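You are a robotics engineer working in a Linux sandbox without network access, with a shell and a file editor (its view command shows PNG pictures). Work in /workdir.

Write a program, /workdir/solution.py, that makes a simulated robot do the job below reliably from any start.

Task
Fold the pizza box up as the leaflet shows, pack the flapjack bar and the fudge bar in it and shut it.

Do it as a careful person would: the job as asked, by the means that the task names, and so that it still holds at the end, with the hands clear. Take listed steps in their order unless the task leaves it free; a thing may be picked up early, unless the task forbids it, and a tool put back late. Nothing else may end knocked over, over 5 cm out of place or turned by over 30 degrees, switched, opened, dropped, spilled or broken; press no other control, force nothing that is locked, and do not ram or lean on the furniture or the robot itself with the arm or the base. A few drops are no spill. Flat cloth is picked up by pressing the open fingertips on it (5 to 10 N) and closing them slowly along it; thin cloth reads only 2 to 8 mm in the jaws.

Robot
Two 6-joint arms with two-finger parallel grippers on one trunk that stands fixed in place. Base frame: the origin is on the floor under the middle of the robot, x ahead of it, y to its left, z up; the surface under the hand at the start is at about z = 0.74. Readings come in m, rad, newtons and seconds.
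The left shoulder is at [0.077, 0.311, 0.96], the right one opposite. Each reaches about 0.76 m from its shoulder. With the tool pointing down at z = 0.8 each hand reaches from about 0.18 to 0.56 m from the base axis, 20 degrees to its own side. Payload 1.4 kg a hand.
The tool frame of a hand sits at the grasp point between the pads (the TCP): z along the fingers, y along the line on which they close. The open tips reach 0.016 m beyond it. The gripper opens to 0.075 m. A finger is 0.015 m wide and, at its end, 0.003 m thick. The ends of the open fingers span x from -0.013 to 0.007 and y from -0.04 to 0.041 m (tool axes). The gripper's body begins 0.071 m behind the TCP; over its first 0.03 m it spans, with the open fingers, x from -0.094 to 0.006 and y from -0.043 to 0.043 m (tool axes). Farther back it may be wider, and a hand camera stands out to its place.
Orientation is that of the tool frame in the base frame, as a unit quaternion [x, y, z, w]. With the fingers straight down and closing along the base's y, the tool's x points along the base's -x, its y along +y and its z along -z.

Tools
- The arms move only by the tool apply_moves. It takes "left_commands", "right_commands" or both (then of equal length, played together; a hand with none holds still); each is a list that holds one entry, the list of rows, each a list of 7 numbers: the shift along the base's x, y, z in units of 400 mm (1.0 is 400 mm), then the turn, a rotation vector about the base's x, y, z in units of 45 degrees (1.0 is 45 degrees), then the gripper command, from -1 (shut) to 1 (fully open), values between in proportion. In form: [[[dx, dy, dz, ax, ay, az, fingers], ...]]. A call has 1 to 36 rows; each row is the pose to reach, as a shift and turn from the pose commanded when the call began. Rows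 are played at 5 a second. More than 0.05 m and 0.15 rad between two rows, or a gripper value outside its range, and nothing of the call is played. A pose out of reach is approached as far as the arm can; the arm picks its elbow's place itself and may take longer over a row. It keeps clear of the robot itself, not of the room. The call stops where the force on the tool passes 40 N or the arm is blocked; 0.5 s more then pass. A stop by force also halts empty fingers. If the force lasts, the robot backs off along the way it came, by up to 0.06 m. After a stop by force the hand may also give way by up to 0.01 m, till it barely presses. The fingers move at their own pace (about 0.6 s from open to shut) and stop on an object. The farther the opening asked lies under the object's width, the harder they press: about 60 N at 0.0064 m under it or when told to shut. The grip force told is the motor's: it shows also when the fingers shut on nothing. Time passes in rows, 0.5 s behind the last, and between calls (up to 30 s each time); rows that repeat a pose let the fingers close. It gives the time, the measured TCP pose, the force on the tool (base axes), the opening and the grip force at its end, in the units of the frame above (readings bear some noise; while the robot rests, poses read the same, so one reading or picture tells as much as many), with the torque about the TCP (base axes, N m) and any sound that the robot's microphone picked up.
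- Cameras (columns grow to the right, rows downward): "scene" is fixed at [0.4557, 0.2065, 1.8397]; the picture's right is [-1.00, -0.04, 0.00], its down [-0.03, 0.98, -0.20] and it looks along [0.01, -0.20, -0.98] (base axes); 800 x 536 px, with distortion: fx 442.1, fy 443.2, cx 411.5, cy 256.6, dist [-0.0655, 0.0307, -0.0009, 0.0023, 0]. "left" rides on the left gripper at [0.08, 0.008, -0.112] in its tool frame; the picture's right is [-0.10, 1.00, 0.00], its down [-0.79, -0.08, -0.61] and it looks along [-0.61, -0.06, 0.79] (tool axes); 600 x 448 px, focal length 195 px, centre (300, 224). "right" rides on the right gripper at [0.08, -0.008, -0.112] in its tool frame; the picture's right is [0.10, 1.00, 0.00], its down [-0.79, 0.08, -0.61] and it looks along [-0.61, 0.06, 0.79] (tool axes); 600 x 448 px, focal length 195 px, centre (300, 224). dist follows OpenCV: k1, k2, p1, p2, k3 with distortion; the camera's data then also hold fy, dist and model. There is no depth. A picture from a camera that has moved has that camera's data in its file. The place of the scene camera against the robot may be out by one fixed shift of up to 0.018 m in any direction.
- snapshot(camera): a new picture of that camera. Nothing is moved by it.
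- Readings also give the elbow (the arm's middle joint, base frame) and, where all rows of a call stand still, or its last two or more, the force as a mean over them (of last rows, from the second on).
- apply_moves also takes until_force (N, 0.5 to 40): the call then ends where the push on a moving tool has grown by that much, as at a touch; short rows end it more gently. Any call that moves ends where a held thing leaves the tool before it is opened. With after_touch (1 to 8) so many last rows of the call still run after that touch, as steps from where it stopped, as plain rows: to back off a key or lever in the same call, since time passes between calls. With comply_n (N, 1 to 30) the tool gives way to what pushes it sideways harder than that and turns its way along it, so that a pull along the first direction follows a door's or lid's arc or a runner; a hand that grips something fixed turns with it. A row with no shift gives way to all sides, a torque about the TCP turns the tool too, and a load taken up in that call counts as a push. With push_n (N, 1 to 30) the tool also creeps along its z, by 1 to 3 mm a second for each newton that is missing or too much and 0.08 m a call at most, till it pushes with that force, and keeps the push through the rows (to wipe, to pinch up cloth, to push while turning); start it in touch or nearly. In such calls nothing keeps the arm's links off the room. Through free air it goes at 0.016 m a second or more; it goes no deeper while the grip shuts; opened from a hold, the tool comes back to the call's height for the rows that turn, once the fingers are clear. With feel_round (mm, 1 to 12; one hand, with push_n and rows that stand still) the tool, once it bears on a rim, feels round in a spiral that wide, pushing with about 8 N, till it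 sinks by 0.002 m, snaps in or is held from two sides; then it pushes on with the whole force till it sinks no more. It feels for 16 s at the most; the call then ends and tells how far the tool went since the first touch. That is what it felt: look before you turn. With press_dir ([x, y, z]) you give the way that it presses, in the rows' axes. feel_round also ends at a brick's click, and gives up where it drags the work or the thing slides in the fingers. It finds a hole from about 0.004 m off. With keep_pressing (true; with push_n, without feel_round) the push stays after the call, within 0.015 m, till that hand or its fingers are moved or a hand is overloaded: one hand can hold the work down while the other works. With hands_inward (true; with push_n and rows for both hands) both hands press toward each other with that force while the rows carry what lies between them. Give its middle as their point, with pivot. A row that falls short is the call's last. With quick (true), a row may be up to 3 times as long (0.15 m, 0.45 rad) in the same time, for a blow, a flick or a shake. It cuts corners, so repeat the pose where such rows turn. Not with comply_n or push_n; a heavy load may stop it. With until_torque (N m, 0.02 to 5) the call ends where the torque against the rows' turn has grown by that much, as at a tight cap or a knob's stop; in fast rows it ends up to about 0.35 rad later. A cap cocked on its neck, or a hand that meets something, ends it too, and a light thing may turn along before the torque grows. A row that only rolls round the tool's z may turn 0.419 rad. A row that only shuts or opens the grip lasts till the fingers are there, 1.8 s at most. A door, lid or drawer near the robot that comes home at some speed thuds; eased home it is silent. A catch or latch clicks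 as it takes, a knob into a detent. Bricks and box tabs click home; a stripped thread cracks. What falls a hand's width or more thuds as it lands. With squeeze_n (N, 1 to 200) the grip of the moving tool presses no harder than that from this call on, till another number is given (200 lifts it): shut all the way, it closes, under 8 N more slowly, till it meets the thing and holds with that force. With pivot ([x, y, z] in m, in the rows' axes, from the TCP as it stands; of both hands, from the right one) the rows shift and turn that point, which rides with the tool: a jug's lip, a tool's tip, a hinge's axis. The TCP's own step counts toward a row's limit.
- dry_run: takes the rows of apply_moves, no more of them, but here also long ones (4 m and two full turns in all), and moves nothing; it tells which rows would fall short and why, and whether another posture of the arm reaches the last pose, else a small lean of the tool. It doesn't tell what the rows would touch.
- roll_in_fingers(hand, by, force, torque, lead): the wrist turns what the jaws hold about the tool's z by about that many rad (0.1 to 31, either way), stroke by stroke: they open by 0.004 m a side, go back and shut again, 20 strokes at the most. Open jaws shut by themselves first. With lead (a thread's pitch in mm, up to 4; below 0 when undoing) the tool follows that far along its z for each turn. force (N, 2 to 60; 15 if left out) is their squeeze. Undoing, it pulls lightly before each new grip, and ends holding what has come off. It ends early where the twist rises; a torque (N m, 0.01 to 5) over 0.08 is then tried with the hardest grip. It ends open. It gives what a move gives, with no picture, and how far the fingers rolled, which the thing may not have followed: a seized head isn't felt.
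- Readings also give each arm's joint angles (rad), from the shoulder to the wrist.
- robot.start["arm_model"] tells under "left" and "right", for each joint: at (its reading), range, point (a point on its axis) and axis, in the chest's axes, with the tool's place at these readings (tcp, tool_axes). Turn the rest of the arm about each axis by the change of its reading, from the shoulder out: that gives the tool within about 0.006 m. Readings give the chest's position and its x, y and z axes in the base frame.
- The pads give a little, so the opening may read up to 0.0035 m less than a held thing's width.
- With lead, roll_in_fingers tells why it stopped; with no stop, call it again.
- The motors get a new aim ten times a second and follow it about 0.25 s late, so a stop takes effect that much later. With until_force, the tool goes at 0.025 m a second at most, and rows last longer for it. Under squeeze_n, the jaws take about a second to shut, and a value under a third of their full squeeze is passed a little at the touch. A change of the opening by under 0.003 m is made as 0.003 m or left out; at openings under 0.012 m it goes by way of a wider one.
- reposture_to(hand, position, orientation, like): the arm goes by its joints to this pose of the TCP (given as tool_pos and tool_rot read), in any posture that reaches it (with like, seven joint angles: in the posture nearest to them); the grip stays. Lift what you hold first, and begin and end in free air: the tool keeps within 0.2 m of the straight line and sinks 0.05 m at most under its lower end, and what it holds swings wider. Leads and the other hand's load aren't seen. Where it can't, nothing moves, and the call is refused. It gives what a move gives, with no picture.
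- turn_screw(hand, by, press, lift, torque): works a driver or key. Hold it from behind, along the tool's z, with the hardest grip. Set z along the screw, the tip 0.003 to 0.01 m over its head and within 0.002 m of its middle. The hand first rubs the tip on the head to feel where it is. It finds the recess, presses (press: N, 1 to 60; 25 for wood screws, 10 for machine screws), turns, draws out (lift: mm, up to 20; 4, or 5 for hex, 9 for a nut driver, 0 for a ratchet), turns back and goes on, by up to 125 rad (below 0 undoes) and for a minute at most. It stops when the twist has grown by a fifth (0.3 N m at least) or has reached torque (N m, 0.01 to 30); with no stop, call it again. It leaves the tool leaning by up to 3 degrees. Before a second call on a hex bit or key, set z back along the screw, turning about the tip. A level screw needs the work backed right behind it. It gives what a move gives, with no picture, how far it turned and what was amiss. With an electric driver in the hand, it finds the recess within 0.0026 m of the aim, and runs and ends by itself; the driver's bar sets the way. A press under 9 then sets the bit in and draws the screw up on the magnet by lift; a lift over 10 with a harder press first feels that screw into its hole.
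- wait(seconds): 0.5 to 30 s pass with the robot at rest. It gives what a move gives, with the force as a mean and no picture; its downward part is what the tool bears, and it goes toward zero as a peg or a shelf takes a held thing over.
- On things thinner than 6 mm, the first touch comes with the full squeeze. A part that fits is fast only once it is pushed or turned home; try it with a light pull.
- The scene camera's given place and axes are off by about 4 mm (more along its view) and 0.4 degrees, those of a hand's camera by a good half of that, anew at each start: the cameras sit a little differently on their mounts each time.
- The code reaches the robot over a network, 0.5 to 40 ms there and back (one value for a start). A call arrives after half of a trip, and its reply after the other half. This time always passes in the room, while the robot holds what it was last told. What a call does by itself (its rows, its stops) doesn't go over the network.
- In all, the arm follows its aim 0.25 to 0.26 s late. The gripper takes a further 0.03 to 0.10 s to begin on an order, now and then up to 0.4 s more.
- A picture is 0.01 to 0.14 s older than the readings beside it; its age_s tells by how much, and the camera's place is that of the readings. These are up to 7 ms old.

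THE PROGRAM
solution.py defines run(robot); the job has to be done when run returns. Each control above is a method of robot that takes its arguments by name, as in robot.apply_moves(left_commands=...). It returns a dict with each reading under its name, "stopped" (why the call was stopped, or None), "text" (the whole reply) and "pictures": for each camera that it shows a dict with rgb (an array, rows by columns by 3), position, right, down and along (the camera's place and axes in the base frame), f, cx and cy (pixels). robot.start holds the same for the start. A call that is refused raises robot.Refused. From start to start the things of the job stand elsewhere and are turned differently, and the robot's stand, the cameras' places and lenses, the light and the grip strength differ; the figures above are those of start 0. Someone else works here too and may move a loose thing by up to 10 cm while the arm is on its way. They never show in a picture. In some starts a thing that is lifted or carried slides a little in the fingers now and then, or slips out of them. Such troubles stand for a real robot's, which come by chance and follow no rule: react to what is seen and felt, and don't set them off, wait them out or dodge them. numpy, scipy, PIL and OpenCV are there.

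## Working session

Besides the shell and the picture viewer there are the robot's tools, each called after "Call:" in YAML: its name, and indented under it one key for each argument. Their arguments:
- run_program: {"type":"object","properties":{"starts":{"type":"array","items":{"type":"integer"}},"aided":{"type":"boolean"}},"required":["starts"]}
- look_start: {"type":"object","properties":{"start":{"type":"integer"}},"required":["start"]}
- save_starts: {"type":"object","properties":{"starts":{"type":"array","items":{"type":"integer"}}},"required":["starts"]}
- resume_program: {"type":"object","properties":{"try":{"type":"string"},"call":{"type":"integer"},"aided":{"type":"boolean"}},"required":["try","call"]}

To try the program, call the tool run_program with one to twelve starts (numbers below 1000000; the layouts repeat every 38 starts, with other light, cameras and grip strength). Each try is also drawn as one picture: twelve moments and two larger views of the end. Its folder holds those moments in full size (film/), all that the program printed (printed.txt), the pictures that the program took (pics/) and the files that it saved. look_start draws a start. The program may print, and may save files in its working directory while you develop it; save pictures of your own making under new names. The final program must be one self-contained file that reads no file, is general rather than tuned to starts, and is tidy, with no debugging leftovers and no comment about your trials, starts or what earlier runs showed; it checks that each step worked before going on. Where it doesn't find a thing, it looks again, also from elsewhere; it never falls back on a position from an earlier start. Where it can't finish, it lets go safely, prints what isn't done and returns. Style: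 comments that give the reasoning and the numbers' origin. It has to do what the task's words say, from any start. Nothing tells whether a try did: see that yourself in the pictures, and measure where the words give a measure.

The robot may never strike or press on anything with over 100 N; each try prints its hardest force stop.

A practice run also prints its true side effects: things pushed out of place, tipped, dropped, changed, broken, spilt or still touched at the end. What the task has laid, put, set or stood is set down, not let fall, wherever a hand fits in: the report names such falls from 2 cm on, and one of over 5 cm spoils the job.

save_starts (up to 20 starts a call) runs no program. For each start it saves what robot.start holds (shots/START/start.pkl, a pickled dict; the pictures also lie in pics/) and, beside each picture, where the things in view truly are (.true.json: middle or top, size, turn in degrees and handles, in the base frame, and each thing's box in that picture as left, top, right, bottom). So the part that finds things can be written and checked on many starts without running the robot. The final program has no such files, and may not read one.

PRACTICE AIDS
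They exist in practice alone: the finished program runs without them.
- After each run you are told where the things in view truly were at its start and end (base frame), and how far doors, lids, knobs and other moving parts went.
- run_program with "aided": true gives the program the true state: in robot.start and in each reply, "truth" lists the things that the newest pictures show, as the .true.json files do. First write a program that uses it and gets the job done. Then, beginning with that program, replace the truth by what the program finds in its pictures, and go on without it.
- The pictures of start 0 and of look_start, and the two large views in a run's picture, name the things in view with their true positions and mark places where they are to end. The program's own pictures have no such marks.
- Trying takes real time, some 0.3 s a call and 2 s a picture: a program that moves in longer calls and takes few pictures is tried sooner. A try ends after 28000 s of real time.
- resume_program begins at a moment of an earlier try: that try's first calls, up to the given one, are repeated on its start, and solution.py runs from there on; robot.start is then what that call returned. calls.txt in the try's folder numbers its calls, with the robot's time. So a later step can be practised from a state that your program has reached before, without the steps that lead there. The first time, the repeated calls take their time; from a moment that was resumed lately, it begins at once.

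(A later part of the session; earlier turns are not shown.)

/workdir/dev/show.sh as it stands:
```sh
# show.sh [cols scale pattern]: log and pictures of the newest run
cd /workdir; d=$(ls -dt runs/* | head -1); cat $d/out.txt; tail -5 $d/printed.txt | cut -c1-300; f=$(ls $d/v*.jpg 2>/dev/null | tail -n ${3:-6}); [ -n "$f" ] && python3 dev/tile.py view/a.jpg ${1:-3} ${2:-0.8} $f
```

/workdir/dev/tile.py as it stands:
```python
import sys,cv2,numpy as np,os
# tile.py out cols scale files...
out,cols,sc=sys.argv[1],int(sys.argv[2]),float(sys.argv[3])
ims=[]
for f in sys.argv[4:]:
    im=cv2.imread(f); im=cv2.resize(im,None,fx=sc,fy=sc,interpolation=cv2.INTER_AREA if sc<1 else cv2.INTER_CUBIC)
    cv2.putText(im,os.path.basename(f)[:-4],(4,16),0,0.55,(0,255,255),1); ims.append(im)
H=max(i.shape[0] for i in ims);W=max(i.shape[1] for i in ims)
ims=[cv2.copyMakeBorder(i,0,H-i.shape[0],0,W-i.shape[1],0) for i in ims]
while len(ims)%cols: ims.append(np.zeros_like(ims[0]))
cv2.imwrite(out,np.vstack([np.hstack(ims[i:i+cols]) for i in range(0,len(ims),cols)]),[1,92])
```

Call:
resume_program:
  try: "030_start26"
  call: 73
  aided: true

```text
start 26: the program ran to its end; ended at 242 s after 39 calls; force stops 0; side effects: stall box front is still touched; picture: runs/038_start26/film.png
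truly, at the start (base frame, m): pizza box middle [0.404, -0.175, 0.741], turned 175.0 degrees; flapjack bar middle [0.431, 0.183, 0.748], turned 121.0 degrees; pizza box inside top [0.404, -0.176, 0.743], turned 175.0 degrees; fudge bar middle [0.575, 0.191, 0.748], turned 79.0 degrees; pizza box right side middle [0.292, -0.164, 0.741], turned to -0.0 degrees (shut 90.0, open 0.0); pizza box right front ear middle [0.303, -0.047, 0.741], turned to -0.0 degrees (shut 90.0, open 0.0); pizza box right back ear middle [0.281, -0.281, 0.741], turned to 0.0 degrees (shut 90.0, open 0.0); pizza box front wall middle [0.416, -0.057, 0.741], turned to -0.0 degrees (shut 90.0, open 0.0); pizza box wall top middle [0.419, -0.027, 0.741], turned to -0.0 degrees (shut 90.0, open 0.0); pizza box back wall middle [0.393, -0.292, 0.741], turned to -0.0 degrees (shut 90.0, open 0.0); pizza box inner wall middle [0.421, 0.002, 0.741], turned to -0.0 degrees (shut 90.0, open 0.0); pizza box left side middle [0.517, -0.185, 0.741], turned to 0.0 degrees (shut 90.0, open 0.0); pizza box left front ear middle [0.528, -0.068, 0.741], turned to -0.0 degrees (shut 90.0, open 0.0); pizza box right lid wing middle [0.28, -0.399, 0.741], turned to 0.0 degrees (shut 90.0, open 0.0); pizza box left back ear middle [0.506, -0.302, 0.741], turned to 0.0 degrees (shut 90.0, open 0.0); pizza box lid middle [0.382, -0.405, 0.741], turned to 0.0 degrees (shut 90.0, open 0.0)
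truly, at the end (base frame, m): pizza box middle [0.395, -0.141, 0.742], turned 180.0 degrees; flapjack bar middle [0.431, 0.183, 0.748], turned 121.0 degrees; pizza box inside top [0.395, -0.143, 0.743], turned 180.0 degrees; fudge bar middle [0.575, 0.191, 0.748], turned 79.0 degrees; pizza box front wall middle [0.396, -0.023, 0.741], turned to -0.0 degrees (shut 90.0, open 0.0); pizza box wall top middle [0.396, 0.007, 0.741], turned to 0.4 degrees (shut 90.0, open 0.0); pizza box inner wall middle [0.396, 0.037, 0.742], turned to 0.2 degrees (shut 90.0, open 0.0); pizza box left side middle [0.483, -0.141, 0.768], turned to 86.6 degrees (shut 90.0, open 0.0); pizza box right front ear middle [0.294, -0.029, 0.769], turned to -37.4 degrees (shut 90.0, open 0.0); pizza box left front ear middle [0.488, -0.024, 0.768], turned to -8.6 degrees (shut 90.0, open 0.0); pizza box left back ear middle [0.487, -0.259, 0.768], turned to -8.8 degrees (shut 90.0, open 0.0); pizza box right side middle [0.311, -0.141, 0.768], turned to 94.5 degrees (shut 90.0, open 0.0); pizza box back wall middle [0.395, -0.259, 0.742], turned to -0.1 degrees (shut 90.0, open 0.0); pizza box right back ear middle [0.292, -0.252, 0.769], turned to -37.6 degrees (shut 90.0, open 0.0); pizza box left lid wing middle [0.497, -0.376, 0.742], turned to 0.0 degrees (shut 90.0, open 0.0); pizza box lid middle [0.394, -0.372, 0.741], turned to 0.1 degrees (shut 90.0, open 0.0)
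truly, parts that move: pizza box right side turns from 90 (shut) to 0 (open) degrees: -0 at the start, -0 to 161.4 on the way, 94.5 at the end; pizza box right front ear turns from 90 (shut) to 0 (open) degrees: -0 at the start, -74.2 to -0 on the way, -37.4 at the end; pizza box right back ear turns from 90 (shut) to 0 (open) degrees: 0 at the start, -74.5 to 0 on the way, -37.6 at the end; pizza box front wall turns from 90 (shut) to 0 (open) degrees: -0 at the start, -0 to -0 on the way, -0 at the end; pizza box wall top turns from 90 (shut) to 0 (open) degrees: -0 at the start, -0 to 0.4 on the way, 0.4 at the end; pizza box back wall turns from 90 (shut) to 0 (open) degrees: -0 at the start, -0.1 to -0 on the way, -0.1 at the end; pizza box inner wall turns from 90 (shut) to 0 (open) degrees: -0 at the start, -0 to 0.2 on the way, 0.2 at the end; pizza box left side turns from 90 (shut) to 0 (open) degrees: 0 at the start, 0 to 146.1 on the way, 86.6 at the end
```

```bash
cd /workdir; sh dev/show.sh 3 0.7 6 | grep -v '^  v[0-9]* *$'
```

```text
push side+ 14:r,1,0,0,-11 hold 115,-46,12,-8,-37
hold l 115,-43,-1 err 0,3,-3 F 4,3,19 w0/41 | side+=76 side-=78 B395,-141,90
  v1 FAIL 
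pushed r 1,64,36 err 1,2,2 F -1,5,2 w0/36 | side+=124
9 r 1,59,27 err 1,4,-1 F 1,1,6 w0/37 | side+=137 fear+=-3 bear+=-3
9 r 1,59,27 err 1,4,-1 F 0,2,7 w0/36 | 
15 r 1,57,24 err 1,5,-1 F -2,6,15 w0/36 | side+=141 fear+=-9 bear+=-9
15 r 1,56,23 err 1,4,-2 F -1,5,13 w0/37 | side+=144 fear+=-16 bear+=-16
21 r 1,55,21 err 1,5,-1 F 1,5,18 w0/37 | side+=146 fear+=-21 bear+=-21
21 r 1,54,19 err 1,4,-3 F 1,5,17 w0/36 | side+=149 fear+=-28 bear+=-28
27 r 1,53,18 err 0,5,-2 F 0,7,24 w0/37 | side+=150 fear+=-33 bear+=-33
27 r 1,52,16 err 0,4,-4 F 0,6,21 w0/36 | side+=154 fear+=-48 bear+=-48
  v2  side+=161 fear+=-74 bear+=-74
  v3  side+=94 fear+=-37 bear+=-38
push side- 13:r,-1,0,1,15 hold 118,0,24,-11,85
hold l 124,3,0 err 6,3,-3 F 4,4,24 w0/41 | 
pushed r 1,-65,30 err 1,-2,-5 F 2,-6,0 w0/41 | side-=125
9 r 2,-61,23 err 2,-5,-7 F 1,-6,5 w0/41 | side-=136 fear-=-2 bear-=-2
9 r 2,-60,23 err 2,-5,-7 F 0,-6,4 w0/40 | 
15 r 3,-60,18 err 3,-8,-8 F -1,-6,9 w0/41 | side-=138 fear-=-5 bear-=-5
15 r 3,-60,18 err 3,-8,-8 F -1,-6,9 w0/41 | fear-=-7 bear-=-7
21 r 3,-59,12 err 4,-8,-11 F -2,-4,16 w0/40 | side-=141 fear-=-10 bear-=-10
21 r 3,-58,12 err 4,-8,-12 F -2,-5,17 w0/40 | side-=143 fear-=-14 bear-=-14
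27 r 6,-62,6 err 7,-13,-15 F -3,-7,23 w0/41 | fear-=-17 bear-=-17
27 r 6,-62,6 err 7,-13,-15 F -2,-7,22 w0/40 | side-=145 fear-=-19 bear-=-19
  v5  fear-=-22 bear-=-23
  v6  side-=87 fear-=-9 bear-=-9
CHECKPOINT sides t 242.1
```

```bash
cd /workdir && ls && wc -l src/* dev/* 2>/dev/null | tail -60 && cat dev/e.py && cat dev/dbg.py
```

```text
dev
pics
runs
shots
solution.py
src
start0
view
   126 src/a_base.py
    62 src/b_box.py
   127 src/c_see.py
   130 src/c_tour.py
    70 src/d_est.py
    60 src/d_room.py
   127 src/e_move.py
   225 src/f_fold.py
    34 src/g_place.py
     1 dev/brief.sh
    12 dev/chain.py
     7 dev/ck.py
    96 dev/dbg.py
    15 dev/e.py
   153 dev/fit.py
    20 dev/geo.py
     1 dev/layouts.pkl
     6 dev/leaf.py
    96 dev/lib.py
     1 dev/mk.sh
    69 dev/model.py
    19 dev/mont.py
    10 dev/off.py
     2 dev/show.sh
    15 dev/t1.py
    10 dev/t10.py
     6 dev/t11.py
    44 dev/t2.py
    22 dev/t3.py
    15 dev/t4.py
    16 dev/t5.py
    13 dev/t6.py
    13 dev/t7.py
    20 dev/t8.py
    17 dev/t9.py
    11 dev/tile.py
    48 dev/tmpl.py
    15 dev/top.py
  1734 total
def probe(b,name):
    goal=148; r=plan_push(b,b.est.box(),name,goal); log('push',name,fmt(r),'hold',I(r[2] or 0)); _,(*how,lean),hold=r; h=how[0]; crease,L,_=FLAPS[name]; take_hold(b,h,hold)
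    st=b.est.box(); b.travel(h,push_pose(Jaws(st,crease,*how),L,st.ang[name],lean,gap=10).but(Z*45)); peek(b,h)
    st=b.est.box(); J=Jaws(st,crease,*how); now=st.ang[name]; pose=lambda a,**k:push_pose(J,L+3,a,lean,**k); most=4.*L/53
    shift=follow(b,h,[pose(now,gap=10)],step=14)
    rows=[pose(a,push=most*min(0.3+(a-now)/70,1)) for a in np.linspace(now,130,7)]
    shift=follow(b,h,rows,shift*0.7,most=12); rep(b,h,'pushed')
    for f,a in((9,142),(15,148),(21,152),(27,156)):
        pt=pose(a).but(f=J.out*-0.3*f-Z*f); b.go(h,pt.but(shift*[1,1,0]),pt.but(shift*[1,1,0]),step=6); rep(b,h,str(f)); b.wait(1.5); rep(b,h,str(f))
    b.wait(3); peek(b,h)
    b.go(h,pose(130,push=most/2),pose(100),pose(85,gap=3),pose(85,gap=3).but(Z*50),step=14); peek(b,h)
def run(robot):
    b=load(robot,'/workdir/runs/030_start26/ck_sides.pkl')
    for n in('side+','side-'): probe(b,n)
    save(b,'sides')
import pickle,builtins,os,time
np.set_printoptions(suppress=True,linewidth=200,precision=1)
_f=open('out.txt','w')
def log(*a): builtins.print(*a,file=_f,flush=True)
def I(v): return ','.join('%.0f'%x for x in np.ravel(v)).replace('-0','0')
def I1(v): return ','.join('%.1f'%x for x in np.ravel(v))
def tdict(r): return {t['name'].replace('pizza box ',''):t for t in r.get('truth',[])}
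def tang(r):
    T=tdict(r); return {n:T[m]['now'] for n,m in TRUE.items() if m in T}
def truth_state(r):
    T=tdict(r)
    if 'pizza box' not in T: return None
    c=np.array(T['pizza box']['centre'])*1000; a=T['pizza box']['yaw']-90
    st=State([c[0],c[1],740],rot(Z,a),tang(r)); st.tilt=T['pizza box']['tilt']
    A=[];Bq=[]
    for n in('front','back','side+','side-'):
        if TRUE[n] in T: A.append([*PANELS[n][1],0]); Bq.append(np.array(T[TRUE[n]]['pivot'])*1000)
    if len(A)>=3 and st.tilt<1:
        A=np.array(A+[[0,0,0]]);Bq=np.array(Bq+[c]); a=A[:,0]+1j*A[:,1]; b=Bq[:,0]+1j*Bq[:,1]
        th=np.angle(((b-b.mean())*np.conj(a-a.mean())).sum()); cc=b.mean()-a.mean()*np.exp(1j*th)
        st.c[:2]=cc.real,cc.imag; st.R=turn([0,0,th])
    return st
_was={}
def tstr(r):
    st=truth_state(r); out=[]
    for k,v in tang(r).items():
        if abs(v-_was.get(k,0))>=1.5: out.append('%s=%.0f'%(k,v)); _was[k]=v
    if st:
        B=np.r_[st.c[:2],azimuth(st.R[:,0])]
        if (abs(B-_was.get('B',0))>[4,4,2]).any(): out.append('B'+I(B)); _was['B']=B
        if st.tilt: out.append('TILT%s'%st.tilt)
    return ' '.join(out)
def rep(b,h,tag='',at=None):
    st=b.est.box(); me=b.here(h); aim=b.aim[h]; at=aim.at if at is None else at
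    loc=lambda p:(p-st.c)@st.R
    log(tag,h[0],I(loc(me.point(at))),'err',I(loc(me.point(at))-loc(aim.point(at)) if getattr(b,'err_t',0)!=b.last['time_s'] else -b.err@st.R),'F',I(np.array(b.last[h+'_force'])@st.R),'w%.0f/%.0f'%(b.width(h),b.last[h+'_finger_force']),'|',tstr(b.last))
def draw(st,vw,sc=1):
    im=cv2.resize(vw.pic['rgb'][...,::-1],None,fx=sc,fy=sc); A=measure(st,vw,st.frames(),3)
    if A is None: return im
    E,q,n,idx,sil,ppm,d,good=A
    for qq,s,g in zip(q,sil,good): cv2.circle(im,tuple(int(x) for x in (qq+0.5)*sc),1,((255,0,0) if s else (255,255,0)) if g else (0,0,255),-1)
    return im
_STD=('stops so far','stopped in row','time_s','left_','right_','chest','right joints','left joints')
def _note(s):
    s.calls=getattr(s,'calls',0)+1
    x=[l for l in s.last['text'].split('\n') if not l.startswith(_STD)]
    if x or s.last['stopped']: log('   !!',(s.last['stopped'] or '')[11:75],[l.replace('hand out of reach, approached as far as the arm can','OOR')[:130] for l in x])
Body.note=_note
_cnt=[0]
def use_truth(b,r=None,sd=0.5):
    st=truth_state(r or b.last)
    if st is None: return
    for i,v,d in((0,st.c[0],sd),(1,st.c[1],sd),(5,np.radians(azimuth(st.R[:,0])),sd/100)): b.est.put(i,v,d)
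    for n,a in tang(r or b.last).items(): b.est.expect(n,a,0.3)
def peek(b,name,tag='',truth=True,ranges=(20,14,9,6,4,3)):
    vw=b.look(name)
    if truth: use_truth(b,b.shot)
    ok=b.est.see(vw,ranges); _cnt[0]+=1
    im=draw(b.est.box(),vw); cv2.putText(im,tag,(150,16),0,0.55,(0,255,255),1)
    cv2.imwrite('v%02d_%s.jpg'%(_cnt[0],name),im); log('  v%d'%_cnt[0],'' if ok else 'FAIL',tstr(b.shot))
    return vw
def save(b,name):
    d={k:v for k,v in b.__dict__.items() if k not in('robot','last','shot')}; est=d.pop('est'); aim=d.pop('aim'); d['room']=d['room'].__dict__
    pickle.dump((d,est.__dict__,{h:a.__dict__ for h,a in aim.items()}),open('ck_%s.pkl'%name,'wb')); log('CHECKPOINT',name,'t',b.last['time_s'])
def load(robot,path,cls=None):
    cls=cls or Body; b=cls.__new__(cls); d,e,aim=pickle.load(open(path,'rb')); b.__dict__.update(d); b.robot=robot; b.last=robot.start
    r=Room.__new__(Room); r.__dict__.update(b.room); b.room=r
    b.est=Belief.__new__(Belief); b.est.__dict__.update(e); b.aim={}
    for h,a in aim.items(): b.aim[h]=Pt.__new__(Pt); b.aim[h].__dict__.update(a)
    return b
def BP(b,u,v,z=0): st=b.est.box(); return st.c+st.R@[u,v,z]
def axes(h,p,z,y,sign=0):
    z=unit(z); y=unit(y-z*(y@z)); best=None
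    for s in ((1,-1) if not sign else (sign,)):
        R=np.array([cross(s*y,z),s*y,z]).T; m=abs(inverse(h,p,R)[5])
        if best is None or m<best[0]: best=(m,R,s)
    return best[1],best[2]
def lean(d,deg): return -Z*np.cos(np.radians(deg))+unit(d)*np.sin(np.radians(deg))
def calib(b,h,u=0,v=0):
    p=BP(b,u,v,110); az=azimuth(p-shoulder(h)); r=np.linalg.norm((p-shoulder(h))[:2]); t=np.clip((r-380)/5,0,40)
    b.go(h,Pt(p,pointing(az,t,-35),75),free=True); peek(b,h,ranges=(30,20,12,8,5,4,3))
    b.go(h,Pt(p-30*Z,pointing(az,t+5,35),75),free=True); peek(b,h)
def away(b,h):
    p=b.aim[h].point(); q=shoulder(h)+heading(SIDE[h]*0)*260; q[2]=930
    b.go(h,b.aim[h].but(Z*max(0,860-p[2]),f=(0,0,0)),Pt(q,pointing(0),b.aim[h].w),free=True)
LAY=pickle.load(open('/workdir/dev/layouts.pkl','rb')); LAY[14]['edge']=(0,175); LAY[29]['edge']=(-45,172); LAY[34]['edge']=(-45,122); LAY[27]['edge']=(-45,125)
def aided(robot):
    b=Body(robot); L=LAY[int(os.getcwd().split('start')[-1])%38]; b.room=Room(L['edge'],L['leaf'],dict(L['bars']))
    b.est.x[:2]=L['box'][:2]; b.est.x[5]=np.radians(L['box'][2]); use_truth(b)
    for h in HANDS: b.travel(h,rest_pose(h))
    return b
def fmt(r): return '%.0f:'%r[0]+','.join(x[0] if isinstance(x,str) else '%.0f'%x for x in r[1])
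def calib(b,h,u=0,v=0):
    p=BP(b,u,v,110); az=azimuth(p-shoulder(h)); r=np.linalg.norm((p-shoulder(h))[:2]); t=np.clip((r-380)/5,0,40)
    b.travel(h,Pt(p,pointing(az,t,-35),75)); peek(b,h,ranges=(30,20,12,8,5,4,3))
    b.travel(h,Pt(p-30*Z,pointing(az,t+5,35),75)); peek(b,h)
```

```bash
cd /workdir && cat src/a_base.py src/b_box.py
```

```text
import re

import numpy as np
import cv2
from scipy.spatial.transform import Rotation

X, Y, Z = np.eye(3)
TABLE = 740.0


def turn(vec):
    """Rotation matrix of a rotation vector in radians."""
    a = np.linalg.norm(vec)
    if a < 1e-12:
        return np.eye(3)
    x, y, z = np.asarray(vec) / a
    K = np.array([[0, -z, y], [z, 0, -x], [-y, x, 0]])
    return np.eye(3) + np.sin(a) * K + (1 - np.cos(a)) * K @ K


def rot(axis, degrees):
    return turn(np.asarray(axis, float) * np.radians(degrees))


def rotvec(R):
    return Rotation.from_matrix(R).as_rotvec()


def unit(v):
    return np.asarray(v, float) / (np.linalg.norm(v) + 1e-12)


def cross(a, b):
    return np.array([a[1] * b[2] - a[2] * b[1], a[2] * b[0] - a[0] * b[2], a[0] * b[1] - a[1] * b[0]])


def heading(degrees):
    return np.array([np.cos(np.radians(degrees)), np.sin(np.radians(degrees)), 0.0])


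def azimuth(v):
    return np.degrees(np.arctan2(v[1], v[0]))


def wrap(degrees):
    return (degrees + 180) % 360 - 180


def ramp(x, a, b):
    t = np.clip((x - a) / (b - a), 0, 1)
    return t * t * (3 - 2 * t)


# ---------------------------------------------------------------- the arms
# Link lengths and joint ranges are those of robot.start["arm_model"].
HANDS = ('left', 'right')
SIDE = {'left': 1, 'right': -1}
UPPER, FORE, FORE_BEND, WRIST = 264.0, 252.3, 0.2401, 73.7
TOOL = np.array([44.0, 0.0, 166.6])
Q_LOW = np.array([-2.58, -1.536, 0.40, -1.536, 0.035, -2.059])
Q_HIGH = np.array([2.58, 2.059, 3.054, 1.536, 3.107, 2.059])
TIP = np.array([4.0, 0.0, 16.0])
OPEN = 75.0


def shoulder(hand):
    return np.array([60.0, 300.0 * SIDE[hand], 960.0])


def forward(hand, q):
    """TCP, tool axes, and a point on and the axis of each joint."""
    s = -SIDE[hand]
    out = np.array([np.cos(s * q[0]), np.sin(s * q[0]), 0.0])
    side = np.array([-out[1], out[0], 0.0])

    def link(a):
        return np.sin(a) * out + np.cos(a) * Z

    p0 = shoulder(hand)
    p1 = p0 + 20 * out
    p2 = p1 + UPPER * link(q[1])
    p3 = p2 + FORE * link(q[1] + q[2] - FORE_BEND)
    a = q[1] + q[2] + q[3]
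    p4 = p3 + WRIST * link(a)
    x0 = link(a + np.pi / 2)
    b, c = s * (q[4] - np.pi / 2), s * q[5]
    z = np.cos(b) * link(a) - np.sin(b) * side
    y0 = np.cos(b) * side + np.sin(b) * link(a)
    R = np.array([np.cos(c) * x0 + np.sin(c) * y0, np.cos(c) * y0 - np.sin(c) * x0, z]).T
    return p4 + R @ TOOL, R, np.array([p0, p1, p2, p3, p4, p4]), np.array([s * Z, side, side, side, s * x0, s * z])


def inverse(hand, p, R):
    """Joint angles for a TCP pose, elbow up; out of reach, the elbow comes out straight."""
    s = -SIDE[hand]
    w = p - R @ TOOL - shoulder(hand)
    az = np.arctan2(w[1], w[0])
    out = np.array([np.cos(az), np.sin(az), 0.0])
    z = R[:, 2]
    b = np.arcsin(np.clip(z[1] * out[0] - z[0] * out[1], -1, 1))
    a = np.arctan2(z @ out, z[2]) % (2 * np.pi)
    r, h = np.hypot(w[0], w[1]) - 20 - WRIST * np.sin(a), w[2] - WRIST * np.cos(a)
    e = np.arccos(np.clip((r * r + h * h - UPPER ** 2 - FORE ** 2) / (2 * UPPER * FORE), -1, 1))
    q1 = np.arctan2(r, h) - np.arctan2(FORE * np.sin(e), UPPER + FORE * np.cos(e))
    x0 = np.cos(a) * out - np.sin(a) * Z
    c = np.arctan2(R[:, 0] @ cross(z, x0), R[:, 0] @ x0)
    return np.array([s * az, q1, e + FORE_BEND, a - q1 - e - FORE_BEND, np.pi / 2 - s * b, s * c])


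def joint_margin(q):
    return float(np.minimum(q - Q_LOW, Q_HIGH - q).min())


def weight_torque(points, axes, R):
    """Torque (N m) of the links' weight on joints 2 to 5, from rough link masses."""
    torque = np.zeros(6)
    for kg, at, n in ((1.3, (points[1] + points[2]) / 2, 2), (1.0, (points[2] + points[3]) / 2, 3),
                      (0.45, points[4], 4), (0.9, points[4] + 70 * R[:, 2], 5)):
        d = at - points[:n]
        torque[:n] -= 9.81e-3 * kg * (axes[:n, 0] * d[:, 1] - axes[:n, 1] * d[:, 0])
    return torque[1:5]


def pointing(az, tilt=0.0, roll=0.0):
    """Tool axes: fingers leaning `tilt` degrees from straight down toward azimuth `az`, then rolled."""
    return rot(Z, az) @ rot(Y, -tilt) @ np.diag([-1.0, 1.0, -1.0]) @ rot(Z, -roll)
THICK=2.6
def mirror(poly): return [(u,-v) for u,v in poly][::-1]
def sym(half): return half+mirror(half)
_side=[(88.2,86.6),(88.2,139.6),(-88.2,139.6),(-88.2,86.6)]
_ear=[(88.2,89.5),(148.2,89.5),(148.2,127),(129.5,137),(88.2,137)]
_bear=[(-u,v) for u,v in _ear][::-1]
_wing=[(-150,82),(-153,93),(-163,105),(-180,119),(-199,127.3),(-294,127.3),(-309,82)]
# name: parent, point on hinge, direction away from parent, outline
PANELS={
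 'base':(None,(0,0),(1,0),sym([(91.6,86.6),(-91.6,86.6)])),
 'front':('base',(91.6,0),(1,0),sym([(144.6,87),(91.6,87)])),
 'top':('front',(144.6,0),(1,0),sym([(151.5,83.5),(144.6,83.5)])),
 'inner':('top',(151.5,0),(1,0),sym([(203.8,81),(151.5,83.5)])),
 'back':('base',(-91.6,0),(-1,0),sym([(-91.6,87),(-144.6,87)])),
 'lid':('back',(-144.6,0),(-1,0),sym([(-144.6,82),(-317.6,82)])),
 'flap':('lid',(-317.6,0),(-1,0),sym([(-317.6,77),(-362.5,64.5)])),
}
for _n,_f,_s in(('+',list,1),('-',mirror,-1)):
    PANELS['side'+_n]=('base',(0,86.6*_s),(0,_s),_f(_side))
    PANELS['fear'+_n]=('side'+_n,(88.2,0),(1,0),_f(_ear))
    PANELS['bear'+_n]=('side'+_n,(-88.2,0),(-1,0),_f(_bear))
    PANELS['wing'+_n]=('lid',(0,82*_s),(0,_s),_f(_wing))
NAMES=list(PANELS); HINGES=NAMES[1:]
TRUE={'front':'front wall','top':'wall top','inner':'inner wall','back':'back wall','lid':'lid','flap':'lid flap','side+':'right side','side-':'left side','fear+':'right front ear','fear-':'left front ear','bear+':'right back ear','bear-':'left back ear','wing+':'right lid wing','wing-':'left lid wing'}
def frames(ang):
    "pose of each panel in box frame (mm); flat coordinates have z=0 in the card's middle"
    F={'base':(np.eye(3),np.array([0,0,THICK/2]))}
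    for n in HINGES:
        par,p,d,_=PANELS[n]; a=np.radians(ang.get(n,0)); c,s=np.cos(a),np.sin(a)
        d=np.array([*d,0.]); z=np.array([0,0,1.]); p=np.array([*p,0.])
        R=np.eye(3)+(c-1)*(np.outer(d,d)+np.outer(z,z))+s*(np.outer(z,d)-np.outer(d,z))
        Rp,tp=F[par]; F[n]=(Rp@R,tp+Rp@(p-R@p))
    return F
def _samples(step=5.):
    out=[]
    for i,n in enumerate(NAMES):
        P=np.array(PANELS[n][3],float)
        for a,b in zip(P,np.roll(P,-1,0)):
            L=np.linalg.norm(b-a); t=(b-a)/L; k=max(1,int(L/step))
            for s in (np.arange(k)+0.5)/k: out.append([i,*(a+(b-a)*s),t[0],t[1]])
    return np.array(out)
SAMP=_samples()
POLY=[np.array(PANELS[n][3],float) for n in NAMES]
def cam_of(pic):
    return np.array(pic['position'],float),_ortho(np.c_[pic['right'],pic['down'],pic['along']])
def _ortho(R):
    U,_,V=np.linalg.svd(R); return U@V
def pix(pic,d):
    z=np.maximum(d[...,2],1e-6); x=d[...,0]/z; y=d[...,1]/z
    if 'dist' in pic:
        k1,k2,p1,p2,k3=pic['dist']; r2=np.minimum(x*x+y*y,2); k=1+k1*r2+k2*r2*r2+k3*r2**3
        x,y=x*k+2*p1*x*y+p2*(r2+2*x*x),y*k+p1*(r2+2*y*y)+2*p2*x*y
    return np.stack([pic['f']*x+pic['cx']-0.5,pic.get('fy',pic['f'])*y+pic['cy']-0.5],-1)
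def hits(F,o,D):
    "ray parameter at which rays o+t*D meet each panel (inf: miss)"
    out=np.full((len(NAMES),len(D)),np.inf)
    for i,n in enumerate(NAMES):
        R,t=F[n]; ol=(o-t)@R; Dl=D@R; s=-ol[2]/np.where(abs(Dl[:,2])<1e-9,1e-9,Dl[:,2])
        q=ol[:2]+s[:,None]*Dl[:,:2]; P=POLY[i]; E=np.roll(P,-1,0)-P
        ins=((q[:,None,1]-P[:,1])*E[:,0]-(q[:,None,0]-P[:,0])*E[:,1]>=0).all(1)&(s>0)
        out[i,ins]=s[ins]
    return out
```

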